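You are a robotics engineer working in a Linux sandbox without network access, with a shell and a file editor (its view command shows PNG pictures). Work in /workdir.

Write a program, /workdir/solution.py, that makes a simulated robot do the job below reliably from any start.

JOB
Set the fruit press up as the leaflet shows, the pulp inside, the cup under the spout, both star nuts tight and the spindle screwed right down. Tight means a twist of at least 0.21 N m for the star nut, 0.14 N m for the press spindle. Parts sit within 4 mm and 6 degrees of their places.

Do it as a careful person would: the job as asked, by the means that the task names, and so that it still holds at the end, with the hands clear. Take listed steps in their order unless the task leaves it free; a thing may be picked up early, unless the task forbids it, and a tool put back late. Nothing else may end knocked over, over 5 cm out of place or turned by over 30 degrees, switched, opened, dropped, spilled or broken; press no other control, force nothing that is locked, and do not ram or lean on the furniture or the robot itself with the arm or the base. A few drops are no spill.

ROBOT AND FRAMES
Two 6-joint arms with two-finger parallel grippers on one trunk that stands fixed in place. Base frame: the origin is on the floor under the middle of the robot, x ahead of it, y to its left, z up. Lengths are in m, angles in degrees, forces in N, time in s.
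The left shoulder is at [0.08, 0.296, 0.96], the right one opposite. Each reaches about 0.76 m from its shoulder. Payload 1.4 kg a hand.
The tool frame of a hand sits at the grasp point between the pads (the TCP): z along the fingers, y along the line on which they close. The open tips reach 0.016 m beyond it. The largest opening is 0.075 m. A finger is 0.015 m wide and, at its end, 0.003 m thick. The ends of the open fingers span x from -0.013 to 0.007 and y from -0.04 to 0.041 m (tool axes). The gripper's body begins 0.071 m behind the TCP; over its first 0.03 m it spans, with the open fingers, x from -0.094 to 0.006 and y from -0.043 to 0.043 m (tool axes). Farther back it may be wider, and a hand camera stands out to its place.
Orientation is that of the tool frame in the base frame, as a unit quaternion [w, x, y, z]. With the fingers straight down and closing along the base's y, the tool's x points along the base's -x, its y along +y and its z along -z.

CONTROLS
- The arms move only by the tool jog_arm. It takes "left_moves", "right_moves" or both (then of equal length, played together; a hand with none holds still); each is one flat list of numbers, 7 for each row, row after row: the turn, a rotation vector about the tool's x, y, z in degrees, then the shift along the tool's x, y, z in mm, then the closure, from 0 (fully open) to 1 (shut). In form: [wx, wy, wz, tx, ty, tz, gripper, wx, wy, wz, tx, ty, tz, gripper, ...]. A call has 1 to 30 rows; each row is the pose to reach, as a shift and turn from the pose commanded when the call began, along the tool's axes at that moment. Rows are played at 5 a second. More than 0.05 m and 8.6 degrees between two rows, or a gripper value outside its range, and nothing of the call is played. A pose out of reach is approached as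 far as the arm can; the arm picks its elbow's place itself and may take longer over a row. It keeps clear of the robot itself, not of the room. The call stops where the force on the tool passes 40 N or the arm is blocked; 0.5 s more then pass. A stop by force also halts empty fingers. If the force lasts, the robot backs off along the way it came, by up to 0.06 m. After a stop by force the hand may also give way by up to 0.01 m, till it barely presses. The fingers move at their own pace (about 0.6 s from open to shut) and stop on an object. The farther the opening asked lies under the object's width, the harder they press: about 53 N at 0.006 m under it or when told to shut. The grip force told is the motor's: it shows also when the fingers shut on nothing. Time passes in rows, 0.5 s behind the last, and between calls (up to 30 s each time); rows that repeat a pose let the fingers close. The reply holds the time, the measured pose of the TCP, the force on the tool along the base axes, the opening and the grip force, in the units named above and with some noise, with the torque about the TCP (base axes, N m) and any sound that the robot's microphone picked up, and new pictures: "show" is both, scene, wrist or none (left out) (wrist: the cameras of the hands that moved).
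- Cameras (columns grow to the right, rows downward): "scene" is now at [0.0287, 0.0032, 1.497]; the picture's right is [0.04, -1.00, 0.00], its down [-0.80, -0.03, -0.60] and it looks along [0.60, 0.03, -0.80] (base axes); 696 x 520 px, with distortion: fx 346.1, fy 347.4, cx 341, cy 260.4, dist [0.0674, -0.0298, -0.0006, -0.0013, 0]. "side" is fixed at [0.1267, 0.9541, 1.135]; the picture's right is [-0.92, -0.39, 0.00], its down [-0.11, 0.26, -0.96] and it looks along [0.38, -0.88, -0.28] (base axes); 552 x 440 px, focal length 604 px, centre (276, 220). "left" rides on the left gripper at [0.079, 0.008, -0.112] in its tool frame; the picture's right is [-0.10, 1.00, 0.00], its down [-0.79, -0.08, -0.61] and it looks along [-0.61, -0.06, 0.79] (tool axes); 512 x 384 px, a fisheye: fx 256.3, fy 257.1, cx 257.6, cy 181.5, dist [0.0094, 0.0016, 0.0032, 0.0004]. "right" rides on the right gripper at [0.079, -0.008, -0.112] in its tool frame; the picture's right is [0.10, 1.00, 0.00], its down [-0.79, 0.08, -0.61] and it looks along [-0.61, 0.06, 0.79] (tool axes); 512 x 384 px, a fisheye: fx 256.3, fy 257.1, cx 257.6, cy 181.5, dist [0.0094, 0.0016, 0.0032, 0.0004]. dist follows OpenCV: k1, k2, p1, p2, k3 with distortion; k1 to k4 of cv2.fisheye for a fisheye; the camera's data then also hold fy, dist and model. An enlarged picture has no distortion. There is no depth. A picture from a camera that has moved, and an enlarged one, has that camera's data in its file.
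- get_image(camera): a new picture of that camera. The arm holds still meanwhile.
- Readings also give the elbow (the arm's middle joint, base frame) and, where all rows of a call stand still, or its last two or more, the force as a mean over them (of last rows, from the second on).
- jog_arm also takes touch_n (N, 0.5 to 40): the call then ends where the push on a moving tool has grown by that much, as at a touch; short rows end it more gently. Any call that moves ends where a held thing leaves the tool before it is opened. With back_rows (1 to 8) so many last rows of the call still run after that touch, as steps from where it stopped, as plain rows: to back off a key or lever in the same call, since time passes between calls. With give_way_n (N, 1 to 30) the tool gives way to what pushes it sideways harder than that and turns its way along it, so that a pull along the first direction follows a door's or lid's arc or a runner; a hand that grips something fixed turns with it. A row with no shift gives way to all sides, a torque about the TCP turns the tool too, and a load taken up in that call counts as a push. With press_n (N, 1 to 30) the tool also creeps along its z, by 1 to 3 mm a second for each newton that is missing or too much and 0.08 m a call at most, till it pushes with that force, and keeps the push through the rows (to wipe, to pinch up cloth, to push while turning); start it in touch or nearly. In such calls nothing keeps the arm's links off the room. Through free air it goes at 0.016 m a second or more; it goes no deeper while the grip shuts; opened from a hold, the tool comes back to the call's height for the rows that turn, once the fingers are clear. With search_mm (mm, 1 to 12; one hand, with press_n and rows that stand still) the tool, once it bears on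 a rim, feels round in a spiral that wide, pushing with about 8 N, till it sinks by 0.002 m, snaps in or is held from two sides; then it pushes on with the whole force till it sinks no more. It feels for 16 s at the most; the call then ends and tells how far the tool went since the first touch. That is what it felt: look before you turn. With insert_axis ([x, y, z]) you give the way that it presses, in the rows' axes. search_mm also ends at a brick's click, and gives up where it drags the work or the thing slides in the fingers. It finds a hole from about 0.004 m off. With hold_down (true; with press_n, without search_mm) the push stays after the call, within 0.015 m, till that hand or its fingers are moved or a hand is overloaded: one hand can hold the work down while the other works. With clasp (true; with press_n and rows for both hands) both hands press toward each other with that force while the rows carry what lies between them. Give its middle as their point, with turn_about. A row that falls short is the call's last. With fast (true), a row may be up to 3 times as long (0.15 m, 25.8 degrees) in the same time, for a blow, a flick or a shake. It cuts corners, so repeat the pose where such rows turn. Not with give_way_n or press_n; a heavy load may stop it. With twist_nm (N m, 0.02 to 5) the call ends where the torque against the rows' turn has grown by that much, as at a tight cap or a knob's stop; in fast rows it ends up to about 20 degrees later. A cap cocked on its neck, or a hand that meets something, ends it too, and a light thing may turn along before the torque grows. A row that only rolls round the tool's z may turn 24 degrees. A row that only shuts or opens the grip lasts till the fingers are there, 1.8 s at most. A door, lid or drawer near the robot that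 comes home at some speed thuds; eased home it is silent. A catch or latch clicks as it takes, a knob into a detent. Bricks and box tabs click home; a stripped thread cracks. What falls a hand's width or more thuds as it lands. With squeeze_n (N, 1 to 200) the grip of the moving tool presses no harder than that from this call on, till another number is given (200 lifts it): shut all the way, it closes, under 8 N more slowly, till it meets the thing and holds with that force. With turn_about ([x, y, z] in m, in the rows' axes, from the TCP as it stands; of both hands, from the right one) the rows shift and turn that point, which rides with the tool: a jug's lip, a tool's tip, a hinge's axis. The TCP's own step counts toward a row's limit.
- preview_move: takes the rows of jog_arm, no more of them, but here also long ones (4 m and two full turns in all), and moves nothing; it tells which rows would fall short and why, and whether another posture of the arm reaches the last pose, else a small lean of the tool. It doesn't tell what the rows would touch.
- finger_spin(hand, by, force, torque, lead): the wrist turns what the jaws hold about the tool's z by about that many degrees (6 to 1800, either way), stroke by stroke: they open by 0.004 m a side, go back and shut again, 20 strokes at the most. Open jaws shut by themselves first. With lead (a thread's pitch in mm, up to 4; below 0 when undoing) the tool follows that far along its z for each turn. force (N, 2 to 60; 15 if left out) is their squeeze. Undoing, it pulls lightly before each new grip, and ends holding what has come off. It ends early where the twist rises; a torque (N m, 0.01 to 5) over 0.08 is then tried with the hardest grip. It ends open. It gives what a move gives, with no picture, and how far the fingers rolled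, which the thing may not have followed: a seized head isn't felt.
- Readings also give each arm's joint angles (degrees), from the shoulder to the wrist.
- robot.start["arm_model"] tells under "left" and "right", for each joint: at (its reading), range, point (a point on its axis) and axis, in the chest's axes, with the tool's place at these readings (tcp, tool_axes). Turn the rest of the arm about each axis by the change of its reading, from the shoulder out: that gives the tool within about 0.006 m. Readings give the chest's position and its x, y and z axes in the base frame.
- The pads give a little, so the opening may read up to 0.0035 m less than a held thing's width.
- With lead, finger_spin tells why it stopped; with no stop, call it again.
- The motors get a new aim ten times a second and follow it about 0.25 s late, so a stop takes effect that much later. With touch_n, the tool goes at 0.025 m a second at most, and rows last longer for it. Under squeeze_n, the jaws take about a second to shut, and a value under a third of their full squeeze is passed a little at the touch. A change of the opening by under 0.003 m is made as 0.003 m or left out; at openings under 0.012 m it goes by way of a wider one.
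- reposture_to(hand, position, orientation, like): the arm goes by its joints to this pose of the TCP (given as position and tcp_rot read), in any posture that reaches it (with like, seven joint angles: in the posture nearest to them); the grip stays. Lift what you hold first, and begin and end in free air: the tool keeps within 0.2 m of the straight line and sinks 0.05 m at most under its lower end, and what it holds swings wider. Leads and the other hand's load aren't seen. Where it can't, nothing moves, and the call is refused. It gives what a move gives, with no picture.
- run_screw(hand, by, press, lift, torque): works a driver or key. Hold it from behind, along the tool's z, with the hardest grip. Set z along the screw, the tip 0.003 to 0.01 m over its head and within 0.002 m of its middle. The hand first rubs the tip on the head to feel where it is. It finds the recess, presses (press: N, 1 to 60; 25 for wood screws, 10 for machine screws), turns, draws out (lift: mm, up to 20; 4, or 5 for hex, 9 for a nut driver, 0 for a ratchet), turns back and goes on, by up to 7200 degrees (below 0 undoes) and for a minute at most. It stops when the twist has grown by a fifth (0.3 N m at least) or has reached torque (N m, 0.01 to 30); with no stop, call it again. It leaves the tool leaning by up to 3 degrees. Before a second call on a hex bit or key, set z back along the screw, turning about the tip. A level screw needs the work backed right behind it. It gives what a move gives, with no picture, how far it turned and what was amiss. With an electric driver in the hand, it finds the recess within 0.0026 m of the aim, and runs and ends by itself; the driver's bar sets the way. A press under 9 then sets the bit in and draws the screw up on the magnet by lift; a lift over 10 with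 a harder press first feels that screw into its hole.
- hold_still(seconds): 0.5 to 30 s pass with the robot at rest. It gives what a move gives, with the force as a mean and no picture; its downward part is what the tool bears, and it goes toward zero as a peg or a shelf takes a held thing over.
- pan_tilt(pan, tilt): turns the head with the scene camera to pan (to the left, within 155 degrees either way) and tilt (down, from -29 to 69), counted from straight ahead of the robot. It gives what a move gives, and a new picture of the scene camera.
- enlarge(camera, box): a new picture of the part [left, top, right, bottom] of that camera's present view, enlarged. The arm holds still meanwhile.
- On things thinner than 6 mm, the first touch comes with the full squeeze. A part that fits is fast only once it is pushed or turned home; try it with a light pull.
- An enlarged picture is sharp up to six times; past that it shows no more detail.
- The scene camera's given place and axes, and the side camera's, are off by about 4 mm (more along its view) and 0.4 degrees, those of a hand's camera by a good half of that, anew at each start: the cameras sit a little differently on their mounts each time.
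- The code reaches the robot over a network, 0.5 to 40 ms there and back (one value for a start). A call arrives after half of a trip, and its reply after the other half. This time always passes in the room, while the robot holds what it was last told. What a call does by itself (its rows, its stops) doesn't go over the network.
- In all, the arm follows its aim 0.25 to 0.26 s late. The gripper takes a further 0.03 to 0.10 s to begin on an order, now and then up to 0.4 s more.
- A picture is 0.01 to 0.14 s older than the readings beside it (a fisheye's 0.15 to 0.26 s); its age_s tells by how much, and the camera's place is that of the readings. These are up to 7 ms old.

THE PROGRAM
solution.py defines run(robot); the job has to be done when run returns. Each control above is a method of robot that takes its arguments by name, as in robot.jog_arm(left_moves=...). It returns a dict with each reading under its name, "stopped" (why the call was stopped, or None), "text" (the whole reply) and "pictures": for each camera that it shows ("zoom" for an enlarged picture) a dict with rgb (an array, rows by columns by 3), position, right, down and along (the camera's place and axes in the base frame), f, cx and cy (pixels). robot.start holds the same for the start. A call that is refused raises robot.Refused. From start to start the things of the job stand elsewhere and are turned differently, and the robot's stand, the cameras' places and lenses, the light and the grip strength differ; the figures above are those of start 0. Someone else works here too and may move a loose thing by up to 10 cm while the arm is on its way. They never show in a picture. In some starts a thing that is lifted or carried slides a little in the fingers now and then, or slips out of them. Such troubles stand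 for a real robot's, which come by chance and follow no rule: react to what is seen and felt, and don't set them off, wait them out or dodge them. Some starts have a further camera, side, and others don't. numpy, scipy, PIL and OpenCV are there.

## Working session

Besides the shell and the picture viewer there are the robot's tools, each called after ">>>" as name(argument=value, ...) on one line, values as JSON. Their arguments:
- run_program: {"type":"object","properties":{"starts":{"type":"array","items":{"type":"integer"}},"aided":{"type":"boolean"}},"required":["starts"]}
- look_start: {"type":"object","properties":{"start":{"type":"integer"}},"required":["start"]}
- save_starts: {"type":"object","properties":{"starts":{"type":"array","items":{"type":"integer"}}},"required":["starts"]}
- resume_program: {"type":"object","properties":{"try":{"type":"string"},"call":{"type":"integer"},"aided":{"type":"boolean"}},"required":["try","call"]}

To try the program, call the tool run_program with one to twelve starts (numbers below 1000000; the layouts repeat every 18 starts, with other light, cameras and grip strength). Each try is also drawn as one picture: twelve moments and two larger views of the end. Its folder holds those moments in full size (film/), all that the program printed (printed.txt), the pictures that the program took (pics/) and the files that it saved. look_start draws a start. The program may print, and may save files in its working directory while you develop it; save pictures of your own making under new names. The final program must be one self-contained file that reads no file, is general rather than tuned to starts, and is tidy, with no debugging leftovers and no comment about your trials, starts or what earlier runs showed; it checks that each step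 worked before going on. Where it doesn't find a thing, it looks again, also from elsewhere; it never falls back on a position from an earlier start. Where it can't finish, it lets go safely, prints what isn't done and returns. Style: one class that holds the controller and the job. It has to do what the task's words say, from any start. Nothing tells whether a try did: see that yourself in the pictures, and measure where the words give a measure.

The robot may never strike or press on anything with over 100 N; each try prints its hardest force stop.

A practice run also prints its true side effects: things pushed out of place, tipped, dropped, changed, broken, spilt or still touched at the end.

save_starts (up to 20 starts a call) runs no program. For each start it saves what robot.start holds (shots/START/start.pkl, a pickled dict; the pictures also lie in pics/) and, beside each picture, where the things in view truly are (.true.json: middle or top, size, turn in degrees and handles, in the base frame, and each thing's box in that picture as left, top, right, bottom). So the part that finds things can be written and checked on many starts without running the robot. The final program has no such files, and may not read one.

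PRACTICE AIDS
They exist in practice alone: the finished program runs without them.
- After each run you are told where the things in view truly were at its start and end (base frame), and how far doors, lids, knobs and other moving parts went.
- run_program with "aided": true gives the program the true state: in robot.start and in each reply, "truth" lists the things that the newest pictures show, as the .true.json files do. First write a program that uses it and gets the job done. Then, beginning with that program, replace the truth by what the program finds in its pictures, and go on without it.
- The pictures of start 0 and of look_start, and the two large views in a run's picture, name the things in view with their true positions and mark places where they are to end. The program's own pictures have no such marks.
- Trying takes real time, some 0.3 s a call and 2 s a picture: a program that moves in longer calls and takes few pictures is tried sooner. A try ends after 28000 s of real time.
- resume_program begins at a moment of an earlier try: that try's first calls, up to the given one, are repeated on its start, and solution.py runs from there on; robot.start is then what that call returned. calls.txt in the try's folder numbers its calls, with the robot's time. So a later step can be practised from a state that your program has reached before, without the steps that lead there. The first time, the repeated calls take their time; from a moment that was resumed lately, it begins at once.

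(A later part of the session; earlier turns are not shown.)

>>> run_program(starts=[54,57,59,62,63,64,65,67,69,76,78,88])

```text
start 54: the program ran to its end; ended at 3022 s after 1425 calls; force stops 0; side effects: none; picture: runs/044_start54/film.png
truly, at the start (base frame, m): press base middle [0.566, 0.052, 0.838], turned 90.0 degrees; oak stave middle [0.458, 0.413, 0.791], turned -107.0 degrees; oak stave middle [0.447, 0.378, 0.791], turned -107.0 degrees; oak stave middle [0.436, 0.344, 0.791], turned -107.0 degrees; oak stave middle [0.426, 0.31, 0.791], turned -107.0 degrees; oak stave middle [0.415, 0.275, 0.791], turned -107.0 degrees; oak stave middle [0.507, 0.397, 0.791], turned -107.0 degrees; oak stave middle [0.497, 0.363, 0.791], turned -107.0 degrees; oak stave middle [0.486, 0.329, 0.791], turned -107.0 degrees; oak stave middle [0.475, 0.294, 0.791], turned -107.0 degrees; oak stave middle [0.464, 0.26, 0.791], turned -107.0 degrees; strainer dish middle [0.505, -0.325, 0.749], turned 101.0 degrees; apple pulp parcel middle [0.682, 0.289, 0.767], turned -139.0 degrees; top hoop middle [0.636, -0.141, 0.748], turned -93.0 degrees; pressing plate middle [0.498, -0.188, 0.757], turned 93.0 degrees; cross beam middle [0.406, -0.149, 0.752], turned -92.0 degrees
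truly, at the end (base frame, m): press base middle [0.532, 0.035, 0.838], turned 73.0 degrees; oak stave middle [0.545, 0.014, 0.837], turned -125.0 degrees; oak stave middle [0.52, -0.004, 0.837], turned -161.0 degrees; oak stave middle [0.489, -0.005, 0.837], turned 163.0 degrees; oak stave middle [0.519, 0.091, 0.837], turned 163.0 degrees; oak stave middle [0.544, 0.073, 0.837], turned 127.0 degrees; oak stave middle [0.453, 0.043, 0.837], turned 91.0 degrees; oak stave middle [0.463, 0.013, 0.837], turned 127.0 degrees; oak stave middle [0.554, 0.044, 0.837], turned -89.0 degrees; oak stave middle [0.488, 0.092, 0.837], turned -162.0 degrees; oak stave middle [0.463, 0.072, 0.837], turned 54.0 degrees; strainer dish middle [0.505, 0.044, 0.801], turned 139.0 degrees; apple pulp parcel middle [0.506, 0.044, 0.823], turned -157.0 degrees; top hoop middle [0.503, 0.043, 0.878], turned -98.0 degrees; pressing plate middle [0.502, 0.042, 0.867], turned 91.0 degrees; cross beam middle [0.503, 0.043, 0.92], turned -107.0 degrees
Trying again: the press is not where it was.
The press is set up.

start 57: the program ran to its end; ended at 2981 s after 1594 calls; force stops 0; side effects: none; picture: runs/044_start57/film.png
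truly, at the start (base frame, m): press base middle [0.434, -0.06, 0.838], turned -89.0 degrees; oak stave middle [0.378, 0.284, 0.791], turned -94.0 degrees; oak stave middle [0.376, 0.248, 0.791], turned -94.0 degrees; oak stave middle [0.374, 0.213, 0.791], turned -94.0 degrees; oak stave middle [0.371, 0.177, 0.791], turned -94.0 degrees; oak stave middle [0.369, 0.141, 0.791], turned -94.0 degrees; oak stave middle [0.43, 0.281, 0.791], turned -94.0 degrees; oak stave middle [0.428, 0.245, 0.791], turned -94.0 degrees; oak stave middle [0.425, 0.209, 0.791], turned -94.0 degrees; oak stave middle [0.423, 0.173, 0.791], turned -94.0 degrees; oak stave middle [0.421, 0.138, 0.791], turned -94.0 degrees; strainer dish middle [0.388, -0.375, 0.749], turned -80.0 degrees; apple pulp parcel middle [0.509, 0.153, 0.767], turned -86.0 degrees; top hoop middle [0.557, -0.263, 0.748], turned -93.0 degrees; pressing plate middle [0.389, -0.265, 0.757], turned -91.0 degrees; cross beam middle [0.287, -0.329, 0.752], turned -80.0 degrees
truly, at the end (base frame, m): press base middle [0.434, -0.06, 0.838], turned -89.0 degrees; oak stave middle [0.464, -0.111, 0.837], turned -179.0 degrees; oak stave middle [0.464, -0.01, 0.837], turned 179.0 degrees; oak stave middle [0.493, -0.019, 0.837], turned -35.0 degrees; oak stave middle [0.494, -0.101, 0.837], turned -143.0 degrees; oak stave middle [0.512, -0.044, 0.837], turned -71.0 degrees; oak stave middle [0.434, -0.019, 0.837], turned 36.0 degrees; oak stave middle [0.416, -0.045, 0.837], turned -108.0 degrees; oak stave middle [0.416, -0.076, 0.837], turned -71.0 degrees; oak stave middle [0.434, -0.101, 0.837], turned -35.0 degrees; oak stave middle [0.512, -0.075, 0.837], turned -108.0 degrees; strainer dish middle [0.464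, -0.06, 0.801], turned -37.0 degrees; apple pulp parcel middle [0.466, -0.06, 0.823], turned -177.0 degrees; top hoop middle [0.464, -0.061, 0.878], turned -48.0 degrees; pressing plate middle [0.462, -0.061, 0.867], turned -65.0 degrees; cross beam middle [0.463, -0.06, 0.92], turned 91.0 degrees
Trying again: the hoop is not where it was.
Trying again: the spindle is not where it was.
The press is set up.

start 59: the program ran to its end; ended at 2738 s after 1437 calls; force stops 0; side effects: none; picture: runs/044_start59/film.png
truly, at the start (base frame, m): press base middle [0.419, -0.101, 0.838], turned -90.0 degrees; oak stave middle [0.331, 0.21, 0.791], turned -89.0 degrees; oak stave middle [0.332, 0.174, 0.791], turned -89.0 degrees; oak stave middle [0.333, 0.138, 0.791], turned -89.0 degrees; oak stave middle [0.333, 0.102, 0.791], turned -89.0 degrees; oak stave middle [0.334, 0.066, 0.791], turned -89.0 degrees; oak stave middle [0.383, 0.211, 0.791], turned -89.0 degrees; oak stave middle [0.384, 0.175, 0.791], turned -89.0 degrees; oak stave middle [0.385, 0.139, 0.791], turned -89.0 degrees; oak stave middle [0.385, 0.103, 0.791], turned -89.0 degrees; oak stave middle [0.386, 0.067, 0.791], turned -89.0 degrees; strainer dish middle [0.416, -0.397, 0.749], turned 171.0 degrees; apple pulp parcel middle [0.536, 0.064, 0.767], turned 50.0 degrees; top hoop middle [0.554, -0.293, 0.748], turned -93.0 degrees; pressing plate middle [0.415, -0.277, 0.757], turned -100.0 degrees; cross beam middle [0.273, -0.313, 0.752], turned -88.0 degrees
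truly, at the end (base frame, m): press base middle [0.418, -0.101, 0.838], turned -90.0 degrees; oak stave middle [0.496, -0.086, 0.837], turned -72.0 degrees; oak stave middle [0.478, -0.06, 0.837], turned -36.0 degrees; oak stave middle [0.448, -0.151, 0.837], turned -1.0 degrees; oak stave middle [0.448, -0.05, 0.837], turned 0.0 degrees; oak stave middle [0.496, -0.117, 0.837], turned -108.0 degrees; oak stave middle [0.399, -0.116, 0.837], turned -72.0 degrees; oak stave middle [0.4, -0.085, 0.837], turned -108.0 degrees; oak stave middle [0.418, -0.06, 0.837], turned -145.0 degrees; oak stave middle [0.418, -0.142, 0.837], turned 144.0 degrees; oak stave middle [0.477, -0.142, 0.837], turned -145.0 degrees; strainer dish middle [0.448, -0.101, 0.801], turned -160.0 degrees; apple pulp parcel middle [0.449, -0.1, 0.823], turned 35.0 degrees; top hoop middle [0.447, -0.101, 0.878], turned -77.0 degrees; pressing plate middle [0.446, -0.101, 0.867], turned -102.0 degrees; cross beam middle [0.447, -0.101, 0.92], turned -90.0 degrees
Trying again: the stave2 has caught on something.
Trying again: the beam slipped out of the fingers.
The press is set up.

start 62: the program ran to its end; ended at 2646 s after 1411 calls; force stops 0; side effects: none; picture: runs/044_start62/film.png
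truly, at the start (base frame, m): press base middle [0.437, 0.013, 0.838], turned -89.0 degrees; oak stave middle [0.332, 0.353, 0.791], turned -95.0 degrees; oak stave middle [0.329, 0.317, 0.791], turned -95.0 degrees; oak stave middle [0.326, 0.281, 0.791], turned -95.0 degrees; oak stave middle [0.323, 0.245, 0.791], turned -95.0 degrees; oak stave middle [0.32, 0.21, 0.791], turned -95.0 degrees; oak stave middle [0.384, 0.349, 0.791], turned -95.0 degrees; oak stave middle [0.381, 0.313, 0.791], turned -95.0 degrees; oak stave middle [0.378, 0.277, 0.791], turned -95.0 degrees; oak stave middle [0.375, 0.241, 0.791], turned -95.0 degrees; oak stave middle [0.372, 0.205, 0.791], turned -95.0 degrees; strainer dish middle [0.43, -0.37, 0.749], turned 176.0 degrees; apple pulp parcel middle [0.616, 0.097, 0.767], turned -79.0 degrees; top hoop middle [0.554, -0.206, 0.748], turned -86.0 degrees; pressing plate middle [0.409, -0.186, 0.757], turned -98.0 degrees; cross beam middle [0.314, -0.262, 0.752], turned -86.0 degrees
truly, at the end (base frame, m): press base middle [0.437, 0.013, 0.838], turned -89.0 degrees; oak stave middle [0.514, 0.03, 0.837], turned 109.0 degrees; oak stave middle [0.495, 0.055, 0.837], turned 146.0 degrees; oak stave middle [0.436, 0.054, 0.837], turned -142.0 degrees; oak stave middle [0.468, -0.037, 0.837], turned -179.0 degrees; oak stave middle [0.515, 0.0, 0.837], turned -106.0 degrees; oak stave middle [0.497, -0.026, 0.837], turned -143.0 degrees; oak stave middle [0.438, -0.029, 0.837], turned 145.0 degrees; oak stave middle [0.418, 0.028, 0.837], turned 73.0 degrees; oak stave middle [0.419, -0.003, 0.837], turned -71.0 degrees; oak stave middle [0.465, 0.064, 0.837], turned -178.0 degrees; strainer dish middle [0.466, 0.013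, 0.801], turned -153.0 degrees; apple pulp parcel middle [0.468, 0.014, 0.823], turned -35.0 degrees; top hoop middle [0.465, 0.013, 0.878], turned -61.0 degrees; pressing plate middle [0.464, 0.012, 0.867], turned -81.0 degrees; cross beam middle [0.338, -0.256, 0.755], turned -88.0 degrees
Trying again: the parcel slipped out of the fingers.
Trying again: the hoop slipped out of the fingers.
Trying again: the beam slipped out of the fingers.
Trying again: the beam is not to be found.
Trying again: the beam is not to be found.
Trying again: the beam is not to be found.
Trying again: the beam is not to be found.
Trying again: the beam is not to be found.
Trying again: the beam is not to be found.
Trying again: the beam is not to be found.
Stopped: too many attempts have failed. Not done: the cross beam, the first star nut, the second star nut, the spindle, the cup.

start 63: the program ran to its end; ended at 3125 s after 1573 calls; force stops 0; side effects: none; picture: runs/044_start63/film.png
truly, at the start (base frame, m): press base middle [0.446, 0.067, 0.838], turned -91.0 degrees; oak stave middle [0.345, 0.407, 0.791], turned -83.0 degrees; oak stave middle [0.349, 0.372, 0.791], turned -83.0 degrees; oak stave middle [0.353, 0.336, 0.791], turned -83.0 degrees; oak stave middle [0.357, 0.3, 0.791], turned -83.0 degrees; oak stave middle [0.361, 0.264, 0.791], turned -83.0 degrees; oak stave middle [0.397, 0.413, 0.791], turned -83.0 degrees; oak stave middle [0.401, 0.378, 0.791], turned -83.0 degrees; oak stave middle [0.405, 0.342, 0.791], turned -83.0 degrees; oak stave middle [0.409, 0.306, 0.791], turned -83.0 degrees; oak stave middle [0.413, 0.27, 0.791], turned -83.0 degrees; strainer dish middle [0.428, -0.34, 0.749], turned 43.0 degrees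; apple pulp parcel middle [0.272, 0.304, 0.767], turned 5.0 degrees; top hoop middle [0.589, -0.151, 0.748], turned 163.0 degrees; pressing plate middle [0.425, -0.15, 0.757], turned -104.0 degrees; cross beam middle [0.306, -0.233, 0.752], turned -92.0 degrees
truly, at the end (base frame, m): press base middle [0.446, 0.065, 0.838], turned -91.0 degrees; oak stave middle [0.524, 0.079, 0.837], turned 106.0 degrees; oak stave middle [0.507, 0.105, 0.837], turned 143.0 degrees; oak stave middle [0.429, 0.081, 0.837], turned 70.0 degrees; oak stave middle [0.475, 0.014, 0.837], turned 178.0 degrees; oak stave middle [0.477, 0.115, 0.837], turned 179.0 degrees; oak stave middle [0.504, 0.023, 0.837], turned -145.0 degrees; oak stave middle [0.445, 0.024, 0.837], turned 143.0 degrees; oak stave middle [0.524, 0.048, 0.837], turned -109.0 degrees; oak stave middle [0.428, 0.05, 0.837], turned -73.0 degrees; oak stave middle [0.448, 0.106, 0.837], turned 35.0 degrees; strainer dish middle [0.476, 0.064, 0.801], turned 117.0 degrees; apple pulp parcel middle [0.477, 0.064, 0.823], turned 17.0 degrees; top hoop middle [0.475, 0.065, 0.878], turned -165.0 degrees; pressing plate middle [0.475, 0.064, 0.867], turned -106.0 degrees; cross beam middle [0.476, 0.065, 0.92], turned -91.0 degrees
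Trying again: the plate has caught on something.
The press is set up.

start 64: the program ran to its end; ended at 3225 s after 1722 calls; force stops 0; side effects: none; picture: runs/044_start64/film.png
truly, at the start (base frame, m): press base middle [0.45, -0.051, 0.838], turned -98.0 degrees; oak stave middle [0.276, 0.262, 0.791], turned -90.0 degrees; oak stave middle [0.276, 0.226, 0.791], turned -90.0 degrees; oak stave middle [0.277, 0.19, 0.791], turned -90.0 degrees; oak stave middle [0.277, 0.154, 0.791], turned -90.0 degrees; oak stave middle [0.277, 0.118, 0.791], turned -90.0 degrees; oak stave middle [0.328, 0.263, 0.791], turned -90.0 degrees; oak stave middle [0.328, 0.227, 0.791], turned -90.0 degrees; oak stave middle [0.329, 0.191, 0.791], turned -90.0 degrees; oak stave middle [0.329, 0.155, 0.791], turned -90.0 degrees; oak stave middle [0.329, 0.119, 0.791], turned -90.0 degrees; strainer dish middle [0.327, -0.385, 0.749], turned -95.0 degrees; apple pulp parcel middle [0.525, 0.145, 0.767], turned -157.0 degrees; top hoop middle [0.492, -0.278, 0.748], turned -101.0 degrees; pressing plate middle [0.328, -0.241, 0.757], turned 88.0 degrees; cross beam middle [0.244, -0.3, 0.752], turned -87.0 degrees
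truly, at the end (base frame, m): press base middle [0.45, -0.051, 0.838], turned -98.0 degrees; oak stave middle [0.43, -0.064, 0.837], turned -80.0 degrees; oak stave middle [0.444, -0.092, 0.837], turned -45.0 degrees; oak stave middle [0.472, -0.106, 0.837], turned 172.0 degrees; oak stave middle [0.525, -0.079, 0.837], turned -116.0 degrees; oak stave middle [0.529, -0.047, 0.837], turned -80.0 degrees; oak stave middle [0.456, -0.011, 0.837], turned 27.0 degrees; oak stave middle [0.434, -0.033, 0.837], turned -117.0 degrees; oak stave middle [0.515, -0.02, 0.837], turned -45.0 degrees; oak stave middle [0.487, -0.006, 0.837], turned 172.0 degrees; oak stave middle [0.503, -0.1, 0.837], turned -152.0 degrees; strainer dish middle [0.479, -0.056, 0.801], turned -44.0 degrees; apple pulp parcel middle [0.481, -0.055, 0.823], turned -151.0 degrees; top hoop middle [0.479, -0.056, 0.878], turned -76.0 degrees; pressing plate middle [0.478, -0.057, 0.867], turned 159.0 degrees; cross beam middle [0.48, -0.056, 0.92], turned 81.0 degrees
Trying again: the nut0 does not get tight.
The press is set up.

start 65: the program ran to its end; ended at 2140 s after 1031 calls; force stops 0; side effects: none; picture: runs/044_start65/film.png
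truly, at the start (base frame, m): press base middle [0.429, -0.152, 0.838], turned -90.0 degrees; oak stave middle [0.322, 0.18, 0.791], turned -90.0 degrees; oak stave middle [0.322, 0.144, 0.791], turned -90.0 degrees; oak stave middle [0.321, 0.108, 0.791], turned -90.0 degrees; oak stave middle [0.321, 0.072, 0.791], turned -90.0 degrees; oak stave middle [0.321, 0.036, 0.791], turned -90.0 degrees; oak stave middle [0.374, 0.18, 0.791], turned -90.0 degrees; oak stave middle [0.374, 0.144, 0.791], turned -90.0 degrees; oak stave middle [0.373, 0.108, 0.791], turned -90.0 degrees; oak stave middle [0.373, 0.072, 0.791], turned -90.0 degrees; oak stave middle [0.373, 0.036, 0.791], turned -90.0 degrees; strainer dish middle [0.45, -0.499, 0.749], turned 37.0 degrees; apple pulp parcel middle [0.5, 0.049, 0.767], turned -10.0 degrees; top hoop middle [0.535, -0.35, 0.748], turned -90.0 degrees; pressing plate middle [0.397, -0.339, 0.757], turned -93.0 degrees; cross beam middle [0.294, -0.431, 0.752], turned 104.0 degrees
truly, at the end (base frame, m): press base middle [0.429, -0.152, 0.838], turned -90.0 degrees; oak stave middle [0.429, -0.112, 0.837], turned -144.0 degrees; oak stave middle [0.459, -0.101, 0.837], turned -179.0 degrees; oak stave middle [0.459, -0.202, 0.837], turned -180.0 degrees; oak stave middle [0.488, -0.111, 0.837], turned 144.0 degrees; oak stave middle [0.507, -0.136, 0.837], turned -72.0 degrees; oak stave middle [0.412, -0.137, 0.837], turned -107.0 degrees; oak stave middle [0.412, -0.168, 0.837], turned 108.0 degrees; oak stave middle [0.429, -0.192, 0.837], turned 145.0 degrees; oak stave middle [0.489, -0.193, 0.837], turned -144.0 degrees; oak stave middle [0.507, -0.168, 0.837], turned -108.0 degrees; strainer dish middle [0.458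, -0.152, 0.801], turned 77.0 degrees; apple pulp parcel middle [0.459, -0.152, 0.823], turned -38.0 degrees; top hoop middle [0.462, -0.152, 0.878], turned -89.0 degrees; pressing plate middle [0.459, -0.152, 0.867], turned -79.0 degrees; cross beam middle [0.459, -0.151, 0.92], turned 90.0 degrees
Trying again: the plate has caught on something.
The press is set up.

start 67: the program ran to its end; ended at 2214 s after 1065 calls; force stops 0; side effects: none; picture: runs/044_start67/film.png
truly, at the start (base frame, m): press base middle [0.379, -0.143, 0.838], turned -94.0 degrees; oak stave middle [0.325, 0.216, 0.791], turned -114.0 degrees; oak stave middle [0.31, 0.183, 0.791], turned -114.0 degrees; oak stave middle [0.296, 0.15, 0.791], turned -114.0 degrees; oak stave middle [0.281, 0.118, 0.791], turned -114.0 degrees; oak stave middle [0.266, 0.085, 0.791], turned -114.0 degrees; oak stave middle [0.373, 0.195, 0.791], turned -114.0 degrees; oak stave middle [0.358, 0.162, 0.791], turned -114.0 degrees; oak stave middle [0.343, 0.129, 0.791], turned -114.0 degrees; oak stave middle [0.328, 0.096, 0.791], turned -114.0 degrees; oak stave middle [0.314, 0.063, 0.791], turned -114.0 degrees; strainer dish middle [0.346, -0.46, 0.749], turned -90.0 degrees; apple pulp parcel middle [0.55, -0.168, 0.767], turned 39.0 degrees; top hoop middle [0.517, -0.385, 0.748], turned -106.0 degrees; pressing plate middle [0.358, -0.328, 0.757], turned -88.0 degrees; cross beam middle [0.244, -0.462, 0.752], turned -101.0 degrees
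truly, at the end (base frame, m): press base middle [0.379, -0.143, 0.838], turned -94.0 degrees; oak stave middle [0.362, -0.126, 0.837], turned -112.0 degrees; oak stave middle [0.376, -0.184, 0.837], turned 140.0 degrees; oak stave middle [0.455, -0.164, 0.837], turned -112.0 degrees; oak stave middle [0.457, -0.133, 0.837], turned -76.0 degrees; oak stave middle [0.412, -0.095, 0.837], turned 176.0 degrees; oak stave middle [0.36, -0.157, 0.837], turned 104.0 degrees; oak stave middle [0.382, -0.102, 0.837], turned -148.0 degrees; oak stave middle [0.435, -0.188, 0.837], turned -148.0 degrees; oak stave middle [0.441, -0.107, 0.837], turned 140.0 degrees; oak stave middle [0.405, -0.195, 0.837], turned 176.0 degrees; strainer dish middle [0.408, -0.145, 0.801], turned -50.0 degrees; apple pulp parcel middle [0.409, -0.146, 0.823], turned 155.0 degrees; top hoop middle [0.408, -0.145, 0.878], turned -77.0 degrees; pressing plate middle [0.407, -0.144, 0.867], turned 3.0 degrees; cross beam middle [0.408, -0.145, 0.92], turned 86.0 degrees
The press is set up.

start 69: the program ran to its end; ended at 1227 s after 709 calls; force stops 0; side effects: press plate is still touched; picture: runs/044_start69/film.png
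truly, at the start (base frame, m): press base middle [0.604, 0.007, 0.838], turned -96.0 degrees; oak stave middle [0.434, 0.307, 0.791], turned -90.0 degrees; oak stave middle [0.434, 0.271, 0.791], turned -90.0 degrees; oak stave middle [0.434, 0.235, 0.791], turned -90.0 degrees; oak stave middle [0.434, 0.199, 0.791], turned -90.0 degrees; oak stave middle [0.434, 0.163, 0.791], turned -90.0 degrees; oak stave middle [0.486, 0.307, 0.791], turned -90.0 degrees; oak stave middle [0.486, 0.271, 0.791], turned -90.0 degrees; oak stave middle [0.486, 0.235, 0.791], turned -90.0 degrees; oak stave middle [0.486, 0.199, 0.791], turned -90.0 degrees; oak stave middle [0.486, 0.163, 0.791], turned -90.0 degrees; strainer dish middle [0.499, -0.404, 0.749], turned -45.0 degrees; apple pulp parcel middle [0.48, 0.463, 0.767], turned 47.0 degrees; top hoop middle [0.646, -0.191, 0.748], turned -89.0 degrees; pressing plate middle [0.516, -0.25, 0.757], turned -95.0 degrees; cross beam middle [0.386, -0.311, 0.752], turned 79.0 degrees
truly, at the end (base frame, m): press base middle [0.604, 0.007, 0.838], turned -96.0 degrees; oak stave middle [0.589, 0.024, 0.837], turned -114.0 degrees; oak stave middle [0.609, 0.047, 0.837], turned -150.0 degrees; oak stave middle [0.639, 0.054, 0.837], turned 175.0 degrees; oak stave middle [0.659, -0.04, 0.837], turned -150.0 degrees; oak stave middle [0.668, 0.041, 0.837], turned -42.0 degrees; oak stave middle [0.629, -0.047, 0.837], turned -6.0 degrees; oak stave middle [0.601, -0.034, 0.837], turned -42.0 degrees; oak stave middle [0.586, -0.007, 0.837], turned -78.0 degrees; oak stave middle [0.68, -0.017, 0.837], turned -114.0 degrees; oak stave middle [0.684, 0.015, 0.837], turned -78.0 degrees; strainer dish middle [0.634, 0.004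, 0.801], turned -26.0 degrees; apple pulp parcel middle [0.634, 0.005, 0.823], turned 27.0 degrees; top hoop middle [0.636, 0.004, 0.878], turned -60.0 degrees; pressing plate middle [0.141, -0.457, 1.0], turned -141.0 degrees; cross beam middle [0.386, -0.311, 0.752], turned 79.0 degrees
Trying again: the hoop slipped out of the fingers.
Trying again: the plate has caught on something.
Trying again: the plate does not go in.
Trying again: there is no room to put the plate down.
Trying again: there is no room to put the plate down.
Trying again: there is no room to put the plate down.
Trying again: there is no room to put the plate down.
Trying again: there is no room to put the plate down.
Trying again: there is no room to put the plate down.
Stopped: too many attempts have failed. Not done: the pressing plate, the cross beam, the first star nut, the second star nut, the spindle, the cup.
The hands are not clear: there is no room to put the plate down.

start 76: the program ran to its end; ended at 2736 s after 1440 calls; force stops 0; side effects: none; picture: runs/044_start76/film.png
truly, at the start (base frame, m): press base middle [0.378, 0.113, 0.838], turned -91.0 degrees; oak stave middle [0.314, 0.413, 0.791], turned -97.0 degrees; oak stave middle [0.309, 0.377, 0.791], turned -97.0 degrees; oak stave middle [0.305, 0.341, 0.791], turned -97.0 degrees; oak stave middle [0.301, 0.306, 0.791], turned -97.0 degrees; oak stave middle [0.296, 0.27, 0.791], turned -97.0 degrees; oak stave middle [0.365, 0.407, 0.791], turned -97.0 degrees; oak stave middle [0.361, 0.371, 0.791], turned -97.0 degrees; oak stave middle [0.357, 0.335, 0.791], turned -97.0 degrees; oak stave middle [0.352, 0.299, 0.791], turned -97.0 degrees; oak stave middle [0.348, 0.264,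 0.791], turned -97.0 degrees; strainer dish middle [0.33, -0.325, 0.749], turned -179.0 degrees; apple pulp parcel middle [0.552, 0.139, 0.767], turned -56.0 degrees; top hoop middle [0.522, -0.141, 0.748], turned -75.0 degrees; pressing plate middle [0.35, -0.091, 0.757], turned -106.0 degrees; cross beam middle [0.235, -0.15, 0.752], turned -91.0 degrees
truly, at the end (base frame, m): press base middle [0.377, 0.113, 0.838], turned -92.0 degrees; oak stave middle [0.455, 0.127, 0.837], turned 106.0 degrees; oak stave middle [0.455, 0.096, 0.837], turned -110.0 degrees; oak stave middle [0.436, 0.071, 0.837], turned -146.0 degrees; oak stave middle [0.406, 0.062, 0.837], turned 178.0 degrees; oak stave middle [0.409, 0.163, 0.837], turned 178.0 degrees; oak stave middle [0.377, 0.073, 0.837], turned 142.0 degrees; oak stave middle [0.379, 0.154, 0.837], turned -147.0 degrees; oak stave middle [0.359, 0.098, 0.837], turned 106.0 degrees; oak stave middle [0.438, 0.152, 0.837], turned 142.0 degrees; oak stave middle [0.36, 0.13, 0.837], turned 70.0 degrees; strainer dish middle [0.408, 0.112, 0.801], turned -77.0 degrees; apple pulp parcel middle [0.408, 0.111, 0.823], turned -132.0 degrees; top hoop middle [0.407, 0.112, 0.878], turned -47.0 degrees; pressing plate middle [0.406, 0.113, 0.867], turned -59.0 degrees; cross beam middle [0.407, 0.112, 0.92], turned -92.0 degrees
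The press is set up.

start 78: the program ran to its end; ended at 2529 s after 1245 calls; force stops 0; side effects: none; picture: runs/044_start78/film.png
truly, at the start (base frame, m): press base middle [0.407, -0.053, 0.838], turned -89.0 degrees; oak stave middle [0.344, 0.295, 0.791], turned -112.0 degrees; oak stave middle [0.331, 0.261, 0.791], turned -112.0 degrees; oak stave middle [0.317, 0.228, 0.791], turned -112.0 degrees; oak stave middle [0.304, 0.195, 0.791], turned -112.0 degrees; oak stave middle [0.291, 0.161, 0.791], turned -112.0 degrees; oak stave middle [0.392, 0.276, 0.791], turned -112.0 degrees; oak stave middle [0.379, 0.242, 0.791], turned -112.0 degrees; oak stave middle [0.366, 0.209, 0.791], turned -112.0 degrees; oak stave middle [0.352, 0.175, 0.791], turned -112.0 degrees; oak stave middle [0.339, 0.142, 0.791], turned -112.0 degrees; strainer dish middle [0.477, -0.457, 0.749], turned 103.0 degrees; apple pulp parcel middle [0.482, 0.151, 0.767], turned 96.0 degrees; top hoop middle [0.536, -0.251, 0.748], turned -90.0 degrees; pressing plate middle [0.409, -0.249, 0.757], turned -86.0 degrees; cross beam middle [0.288, -0.349, 0.752], turned -96.0 degrees
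truly, at the end (base frame, m): press base middle [0.406, -0.053, 0.838], turned -89.0 degrees; oak stave middle [0.484, -0.036, 0.837], turned 109.0 degrees; oak stave middle [0.465, -0.011, 0.837], turned 145.0 degrees; oak stave middle [0.406, -0.012, 0.837], turned -143.0 degrees; oak stave middle [0.436, -0.002, 0.837], turned -179.0 degrees; oak stave middle [0.485, -0.067, 0.837], turned -107.0 degrees; oak stave middle [0.408, -0.094, 0.837], turned 145.0 degrees; oak stave middle [0.389, -0.069, 0.837], turned 109.0 degrees; oak stave middle [0.388, -0.038, 0.837], turned 73.0 degrees; oak stave middle [0.437, -0.103, 0.837], turned -179.0 degrees; oak stave middle [0.467, -0.092, 0.837], turned -143.0 degrees; strainer dish middle [0.437, -0.053, 0.801], turned 145.0 degrees; apple pulp parcel middle [0.437, -0.052, 0.823], turned 112.0 degrees; top hoop middle [0.436, -0.052, 0.878], turned -80.0 degrees; pressing plate middle [0.436, -0.053, 0.867], turned -59.0 degrees; cross beam middle [0.437, -0.052, 0.92], turned 91.0 degrees
Trying again: the nut1 is not where it was.
The press is set up.

start 88: the program ran to its end; ended at 3125 s after 1600 calls; force stops 0; side effects: none; picture: runs/044_start88/film.png
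truly, at the start (base frame, m): press base middle [0.517, -0.084, 0.838], turned -89.0 degrees; oak stave middle [0.334, 0.232, 0.791], turned -68.0 degrees; oak stave middle [0.347, 0.199, 0.791], turned -68.0 degrees; oak stave middle [0.361, 0.166, 0.791], turned -68.0 degrees; oak stave middle [0.375, 0.132, 0.791], turned -68.0 degrees; oak stave middle [0.388, 0.099, 0.791], turned -68.0 degrees; oak stave middle [0.382, 0.252, 0.791], turned -68.0 degrees; oak stave middle [0.396, 0.219, 0.791], turned -68.0 degrees; oak stave middle [0.409, 0.185, 0.791], turned -68.0 degrees; oak stave middle [0.423, 0.152, 0.791], turned -68.0 degrees; oak stave middle [0.436, 0.119, 0.791], turned -68.0 degrees; strainer dish middle [0.659, -0.494, 0.749], turned -5.0 degrees; apple pulp parcel middle [0.536, 0.096, 0.767], turned 163.0 degrees; top hoop middle [0.604, -0.309, 0.748], turned -101.0 degrees; pressing plate middle [0.459, -0.281, 0.757], turned 8.0 degrees; cross beam middle [0.315, -0.422, 0.752], turned 85.0 degrees
truly, at the end (base frame, m): press base middle [0.517, -0.084, 0.838], turned -89.0 degrees; oak stave middle [0.517, -0.043, 0.837], turned -143.0 degrees; oak stave middle [0.547, -0.134, 0.837], turned -179.0 degrees; oak stave middle [0.577, -0.124, 0.837], turned -143.0 degrees; oak stave middle [0.576, -0.043, 0.837], turned -35.0 degrees; oak stave middle [0.595, -0.098, 0.837], turned -107.0 degrees; oak stave middle [0.547, -0.033, 0.837], turned 1.0 degrees; oak stave middle [0.518, -0.126, 0.837], turned -35.0 degrees; oak stave middle [0.499, -0.1, 0.837], turned -71.0 degrees; oak stave middle [0.498, -0.068, 0.837], turned -107.0 degrees; oak stave middle [0.595, -0.068, 0.837], turned -71.0 degrees; strainer dish middle [0.546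, -0.084, 0.801], turned 24.0 degrees; apple pulp parcel middle [0.549, -0.083, 0.823], turned 133.0 degrees; top hoop middle [0.546, -0.084, 0.878], turned -67.0 degrees; pressing plate middle [0.545, -0.085, 0.867], turned 28.0 degrees; cross beam middle [0.546, -0.084, 0.92], turned 91.0 degrees
The press is set up.
```

```bash
cd /workdir; ls runs/044_start62 runs/044_start62/film; ls runs/044_start62/pics | tail -30; wc -l runs/044_start62/calls.txt; tail -5 runs/044_start62/calls.txt | cut -c1-200
```

```text
runs/044_start62:
calls.txt
film
film.png
pics
printed.txt
solution.py

runs/044_start62/film:
00_0s.png
01_110s.png
02_240s.png
03_446s.png
04_877s.png
05_1133s.png
06_1330s.png
07_1665s.png
08_2021s.png
09_2233s.png
10_2445s.png
11_2646s.png
919_zoom.json
919_zoom.png
926_zoom.json
926_zoom.png
930_zoom.json
930_zoom.png
936_zoom.json
936_zoom.png
942_zoom.json
942_zoom.png
949_zoom.json
949_zoom.png
953_zoom.json
953_zoom.png
959_zoom.json
959_zoom.png
965_zoom.json
965_zoom.png
971_zoom.json
971_zoom.png
977_zoom.json
977_zoom.png
981_zoom.json
981_zoom.png
986_zoom.json
986_zoom.png
993_zoom.json
993_zoom.png
998_zoom.json
998_zoom.png
1411 runs/044_start62/calls.txt
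1407 2638.8 s hold_still
1408 2638.8 s enlarge
1409 2641.2 s jog_arm
1410 2645.3 s jog_arm
1411 2646.0 s reposture_to
```

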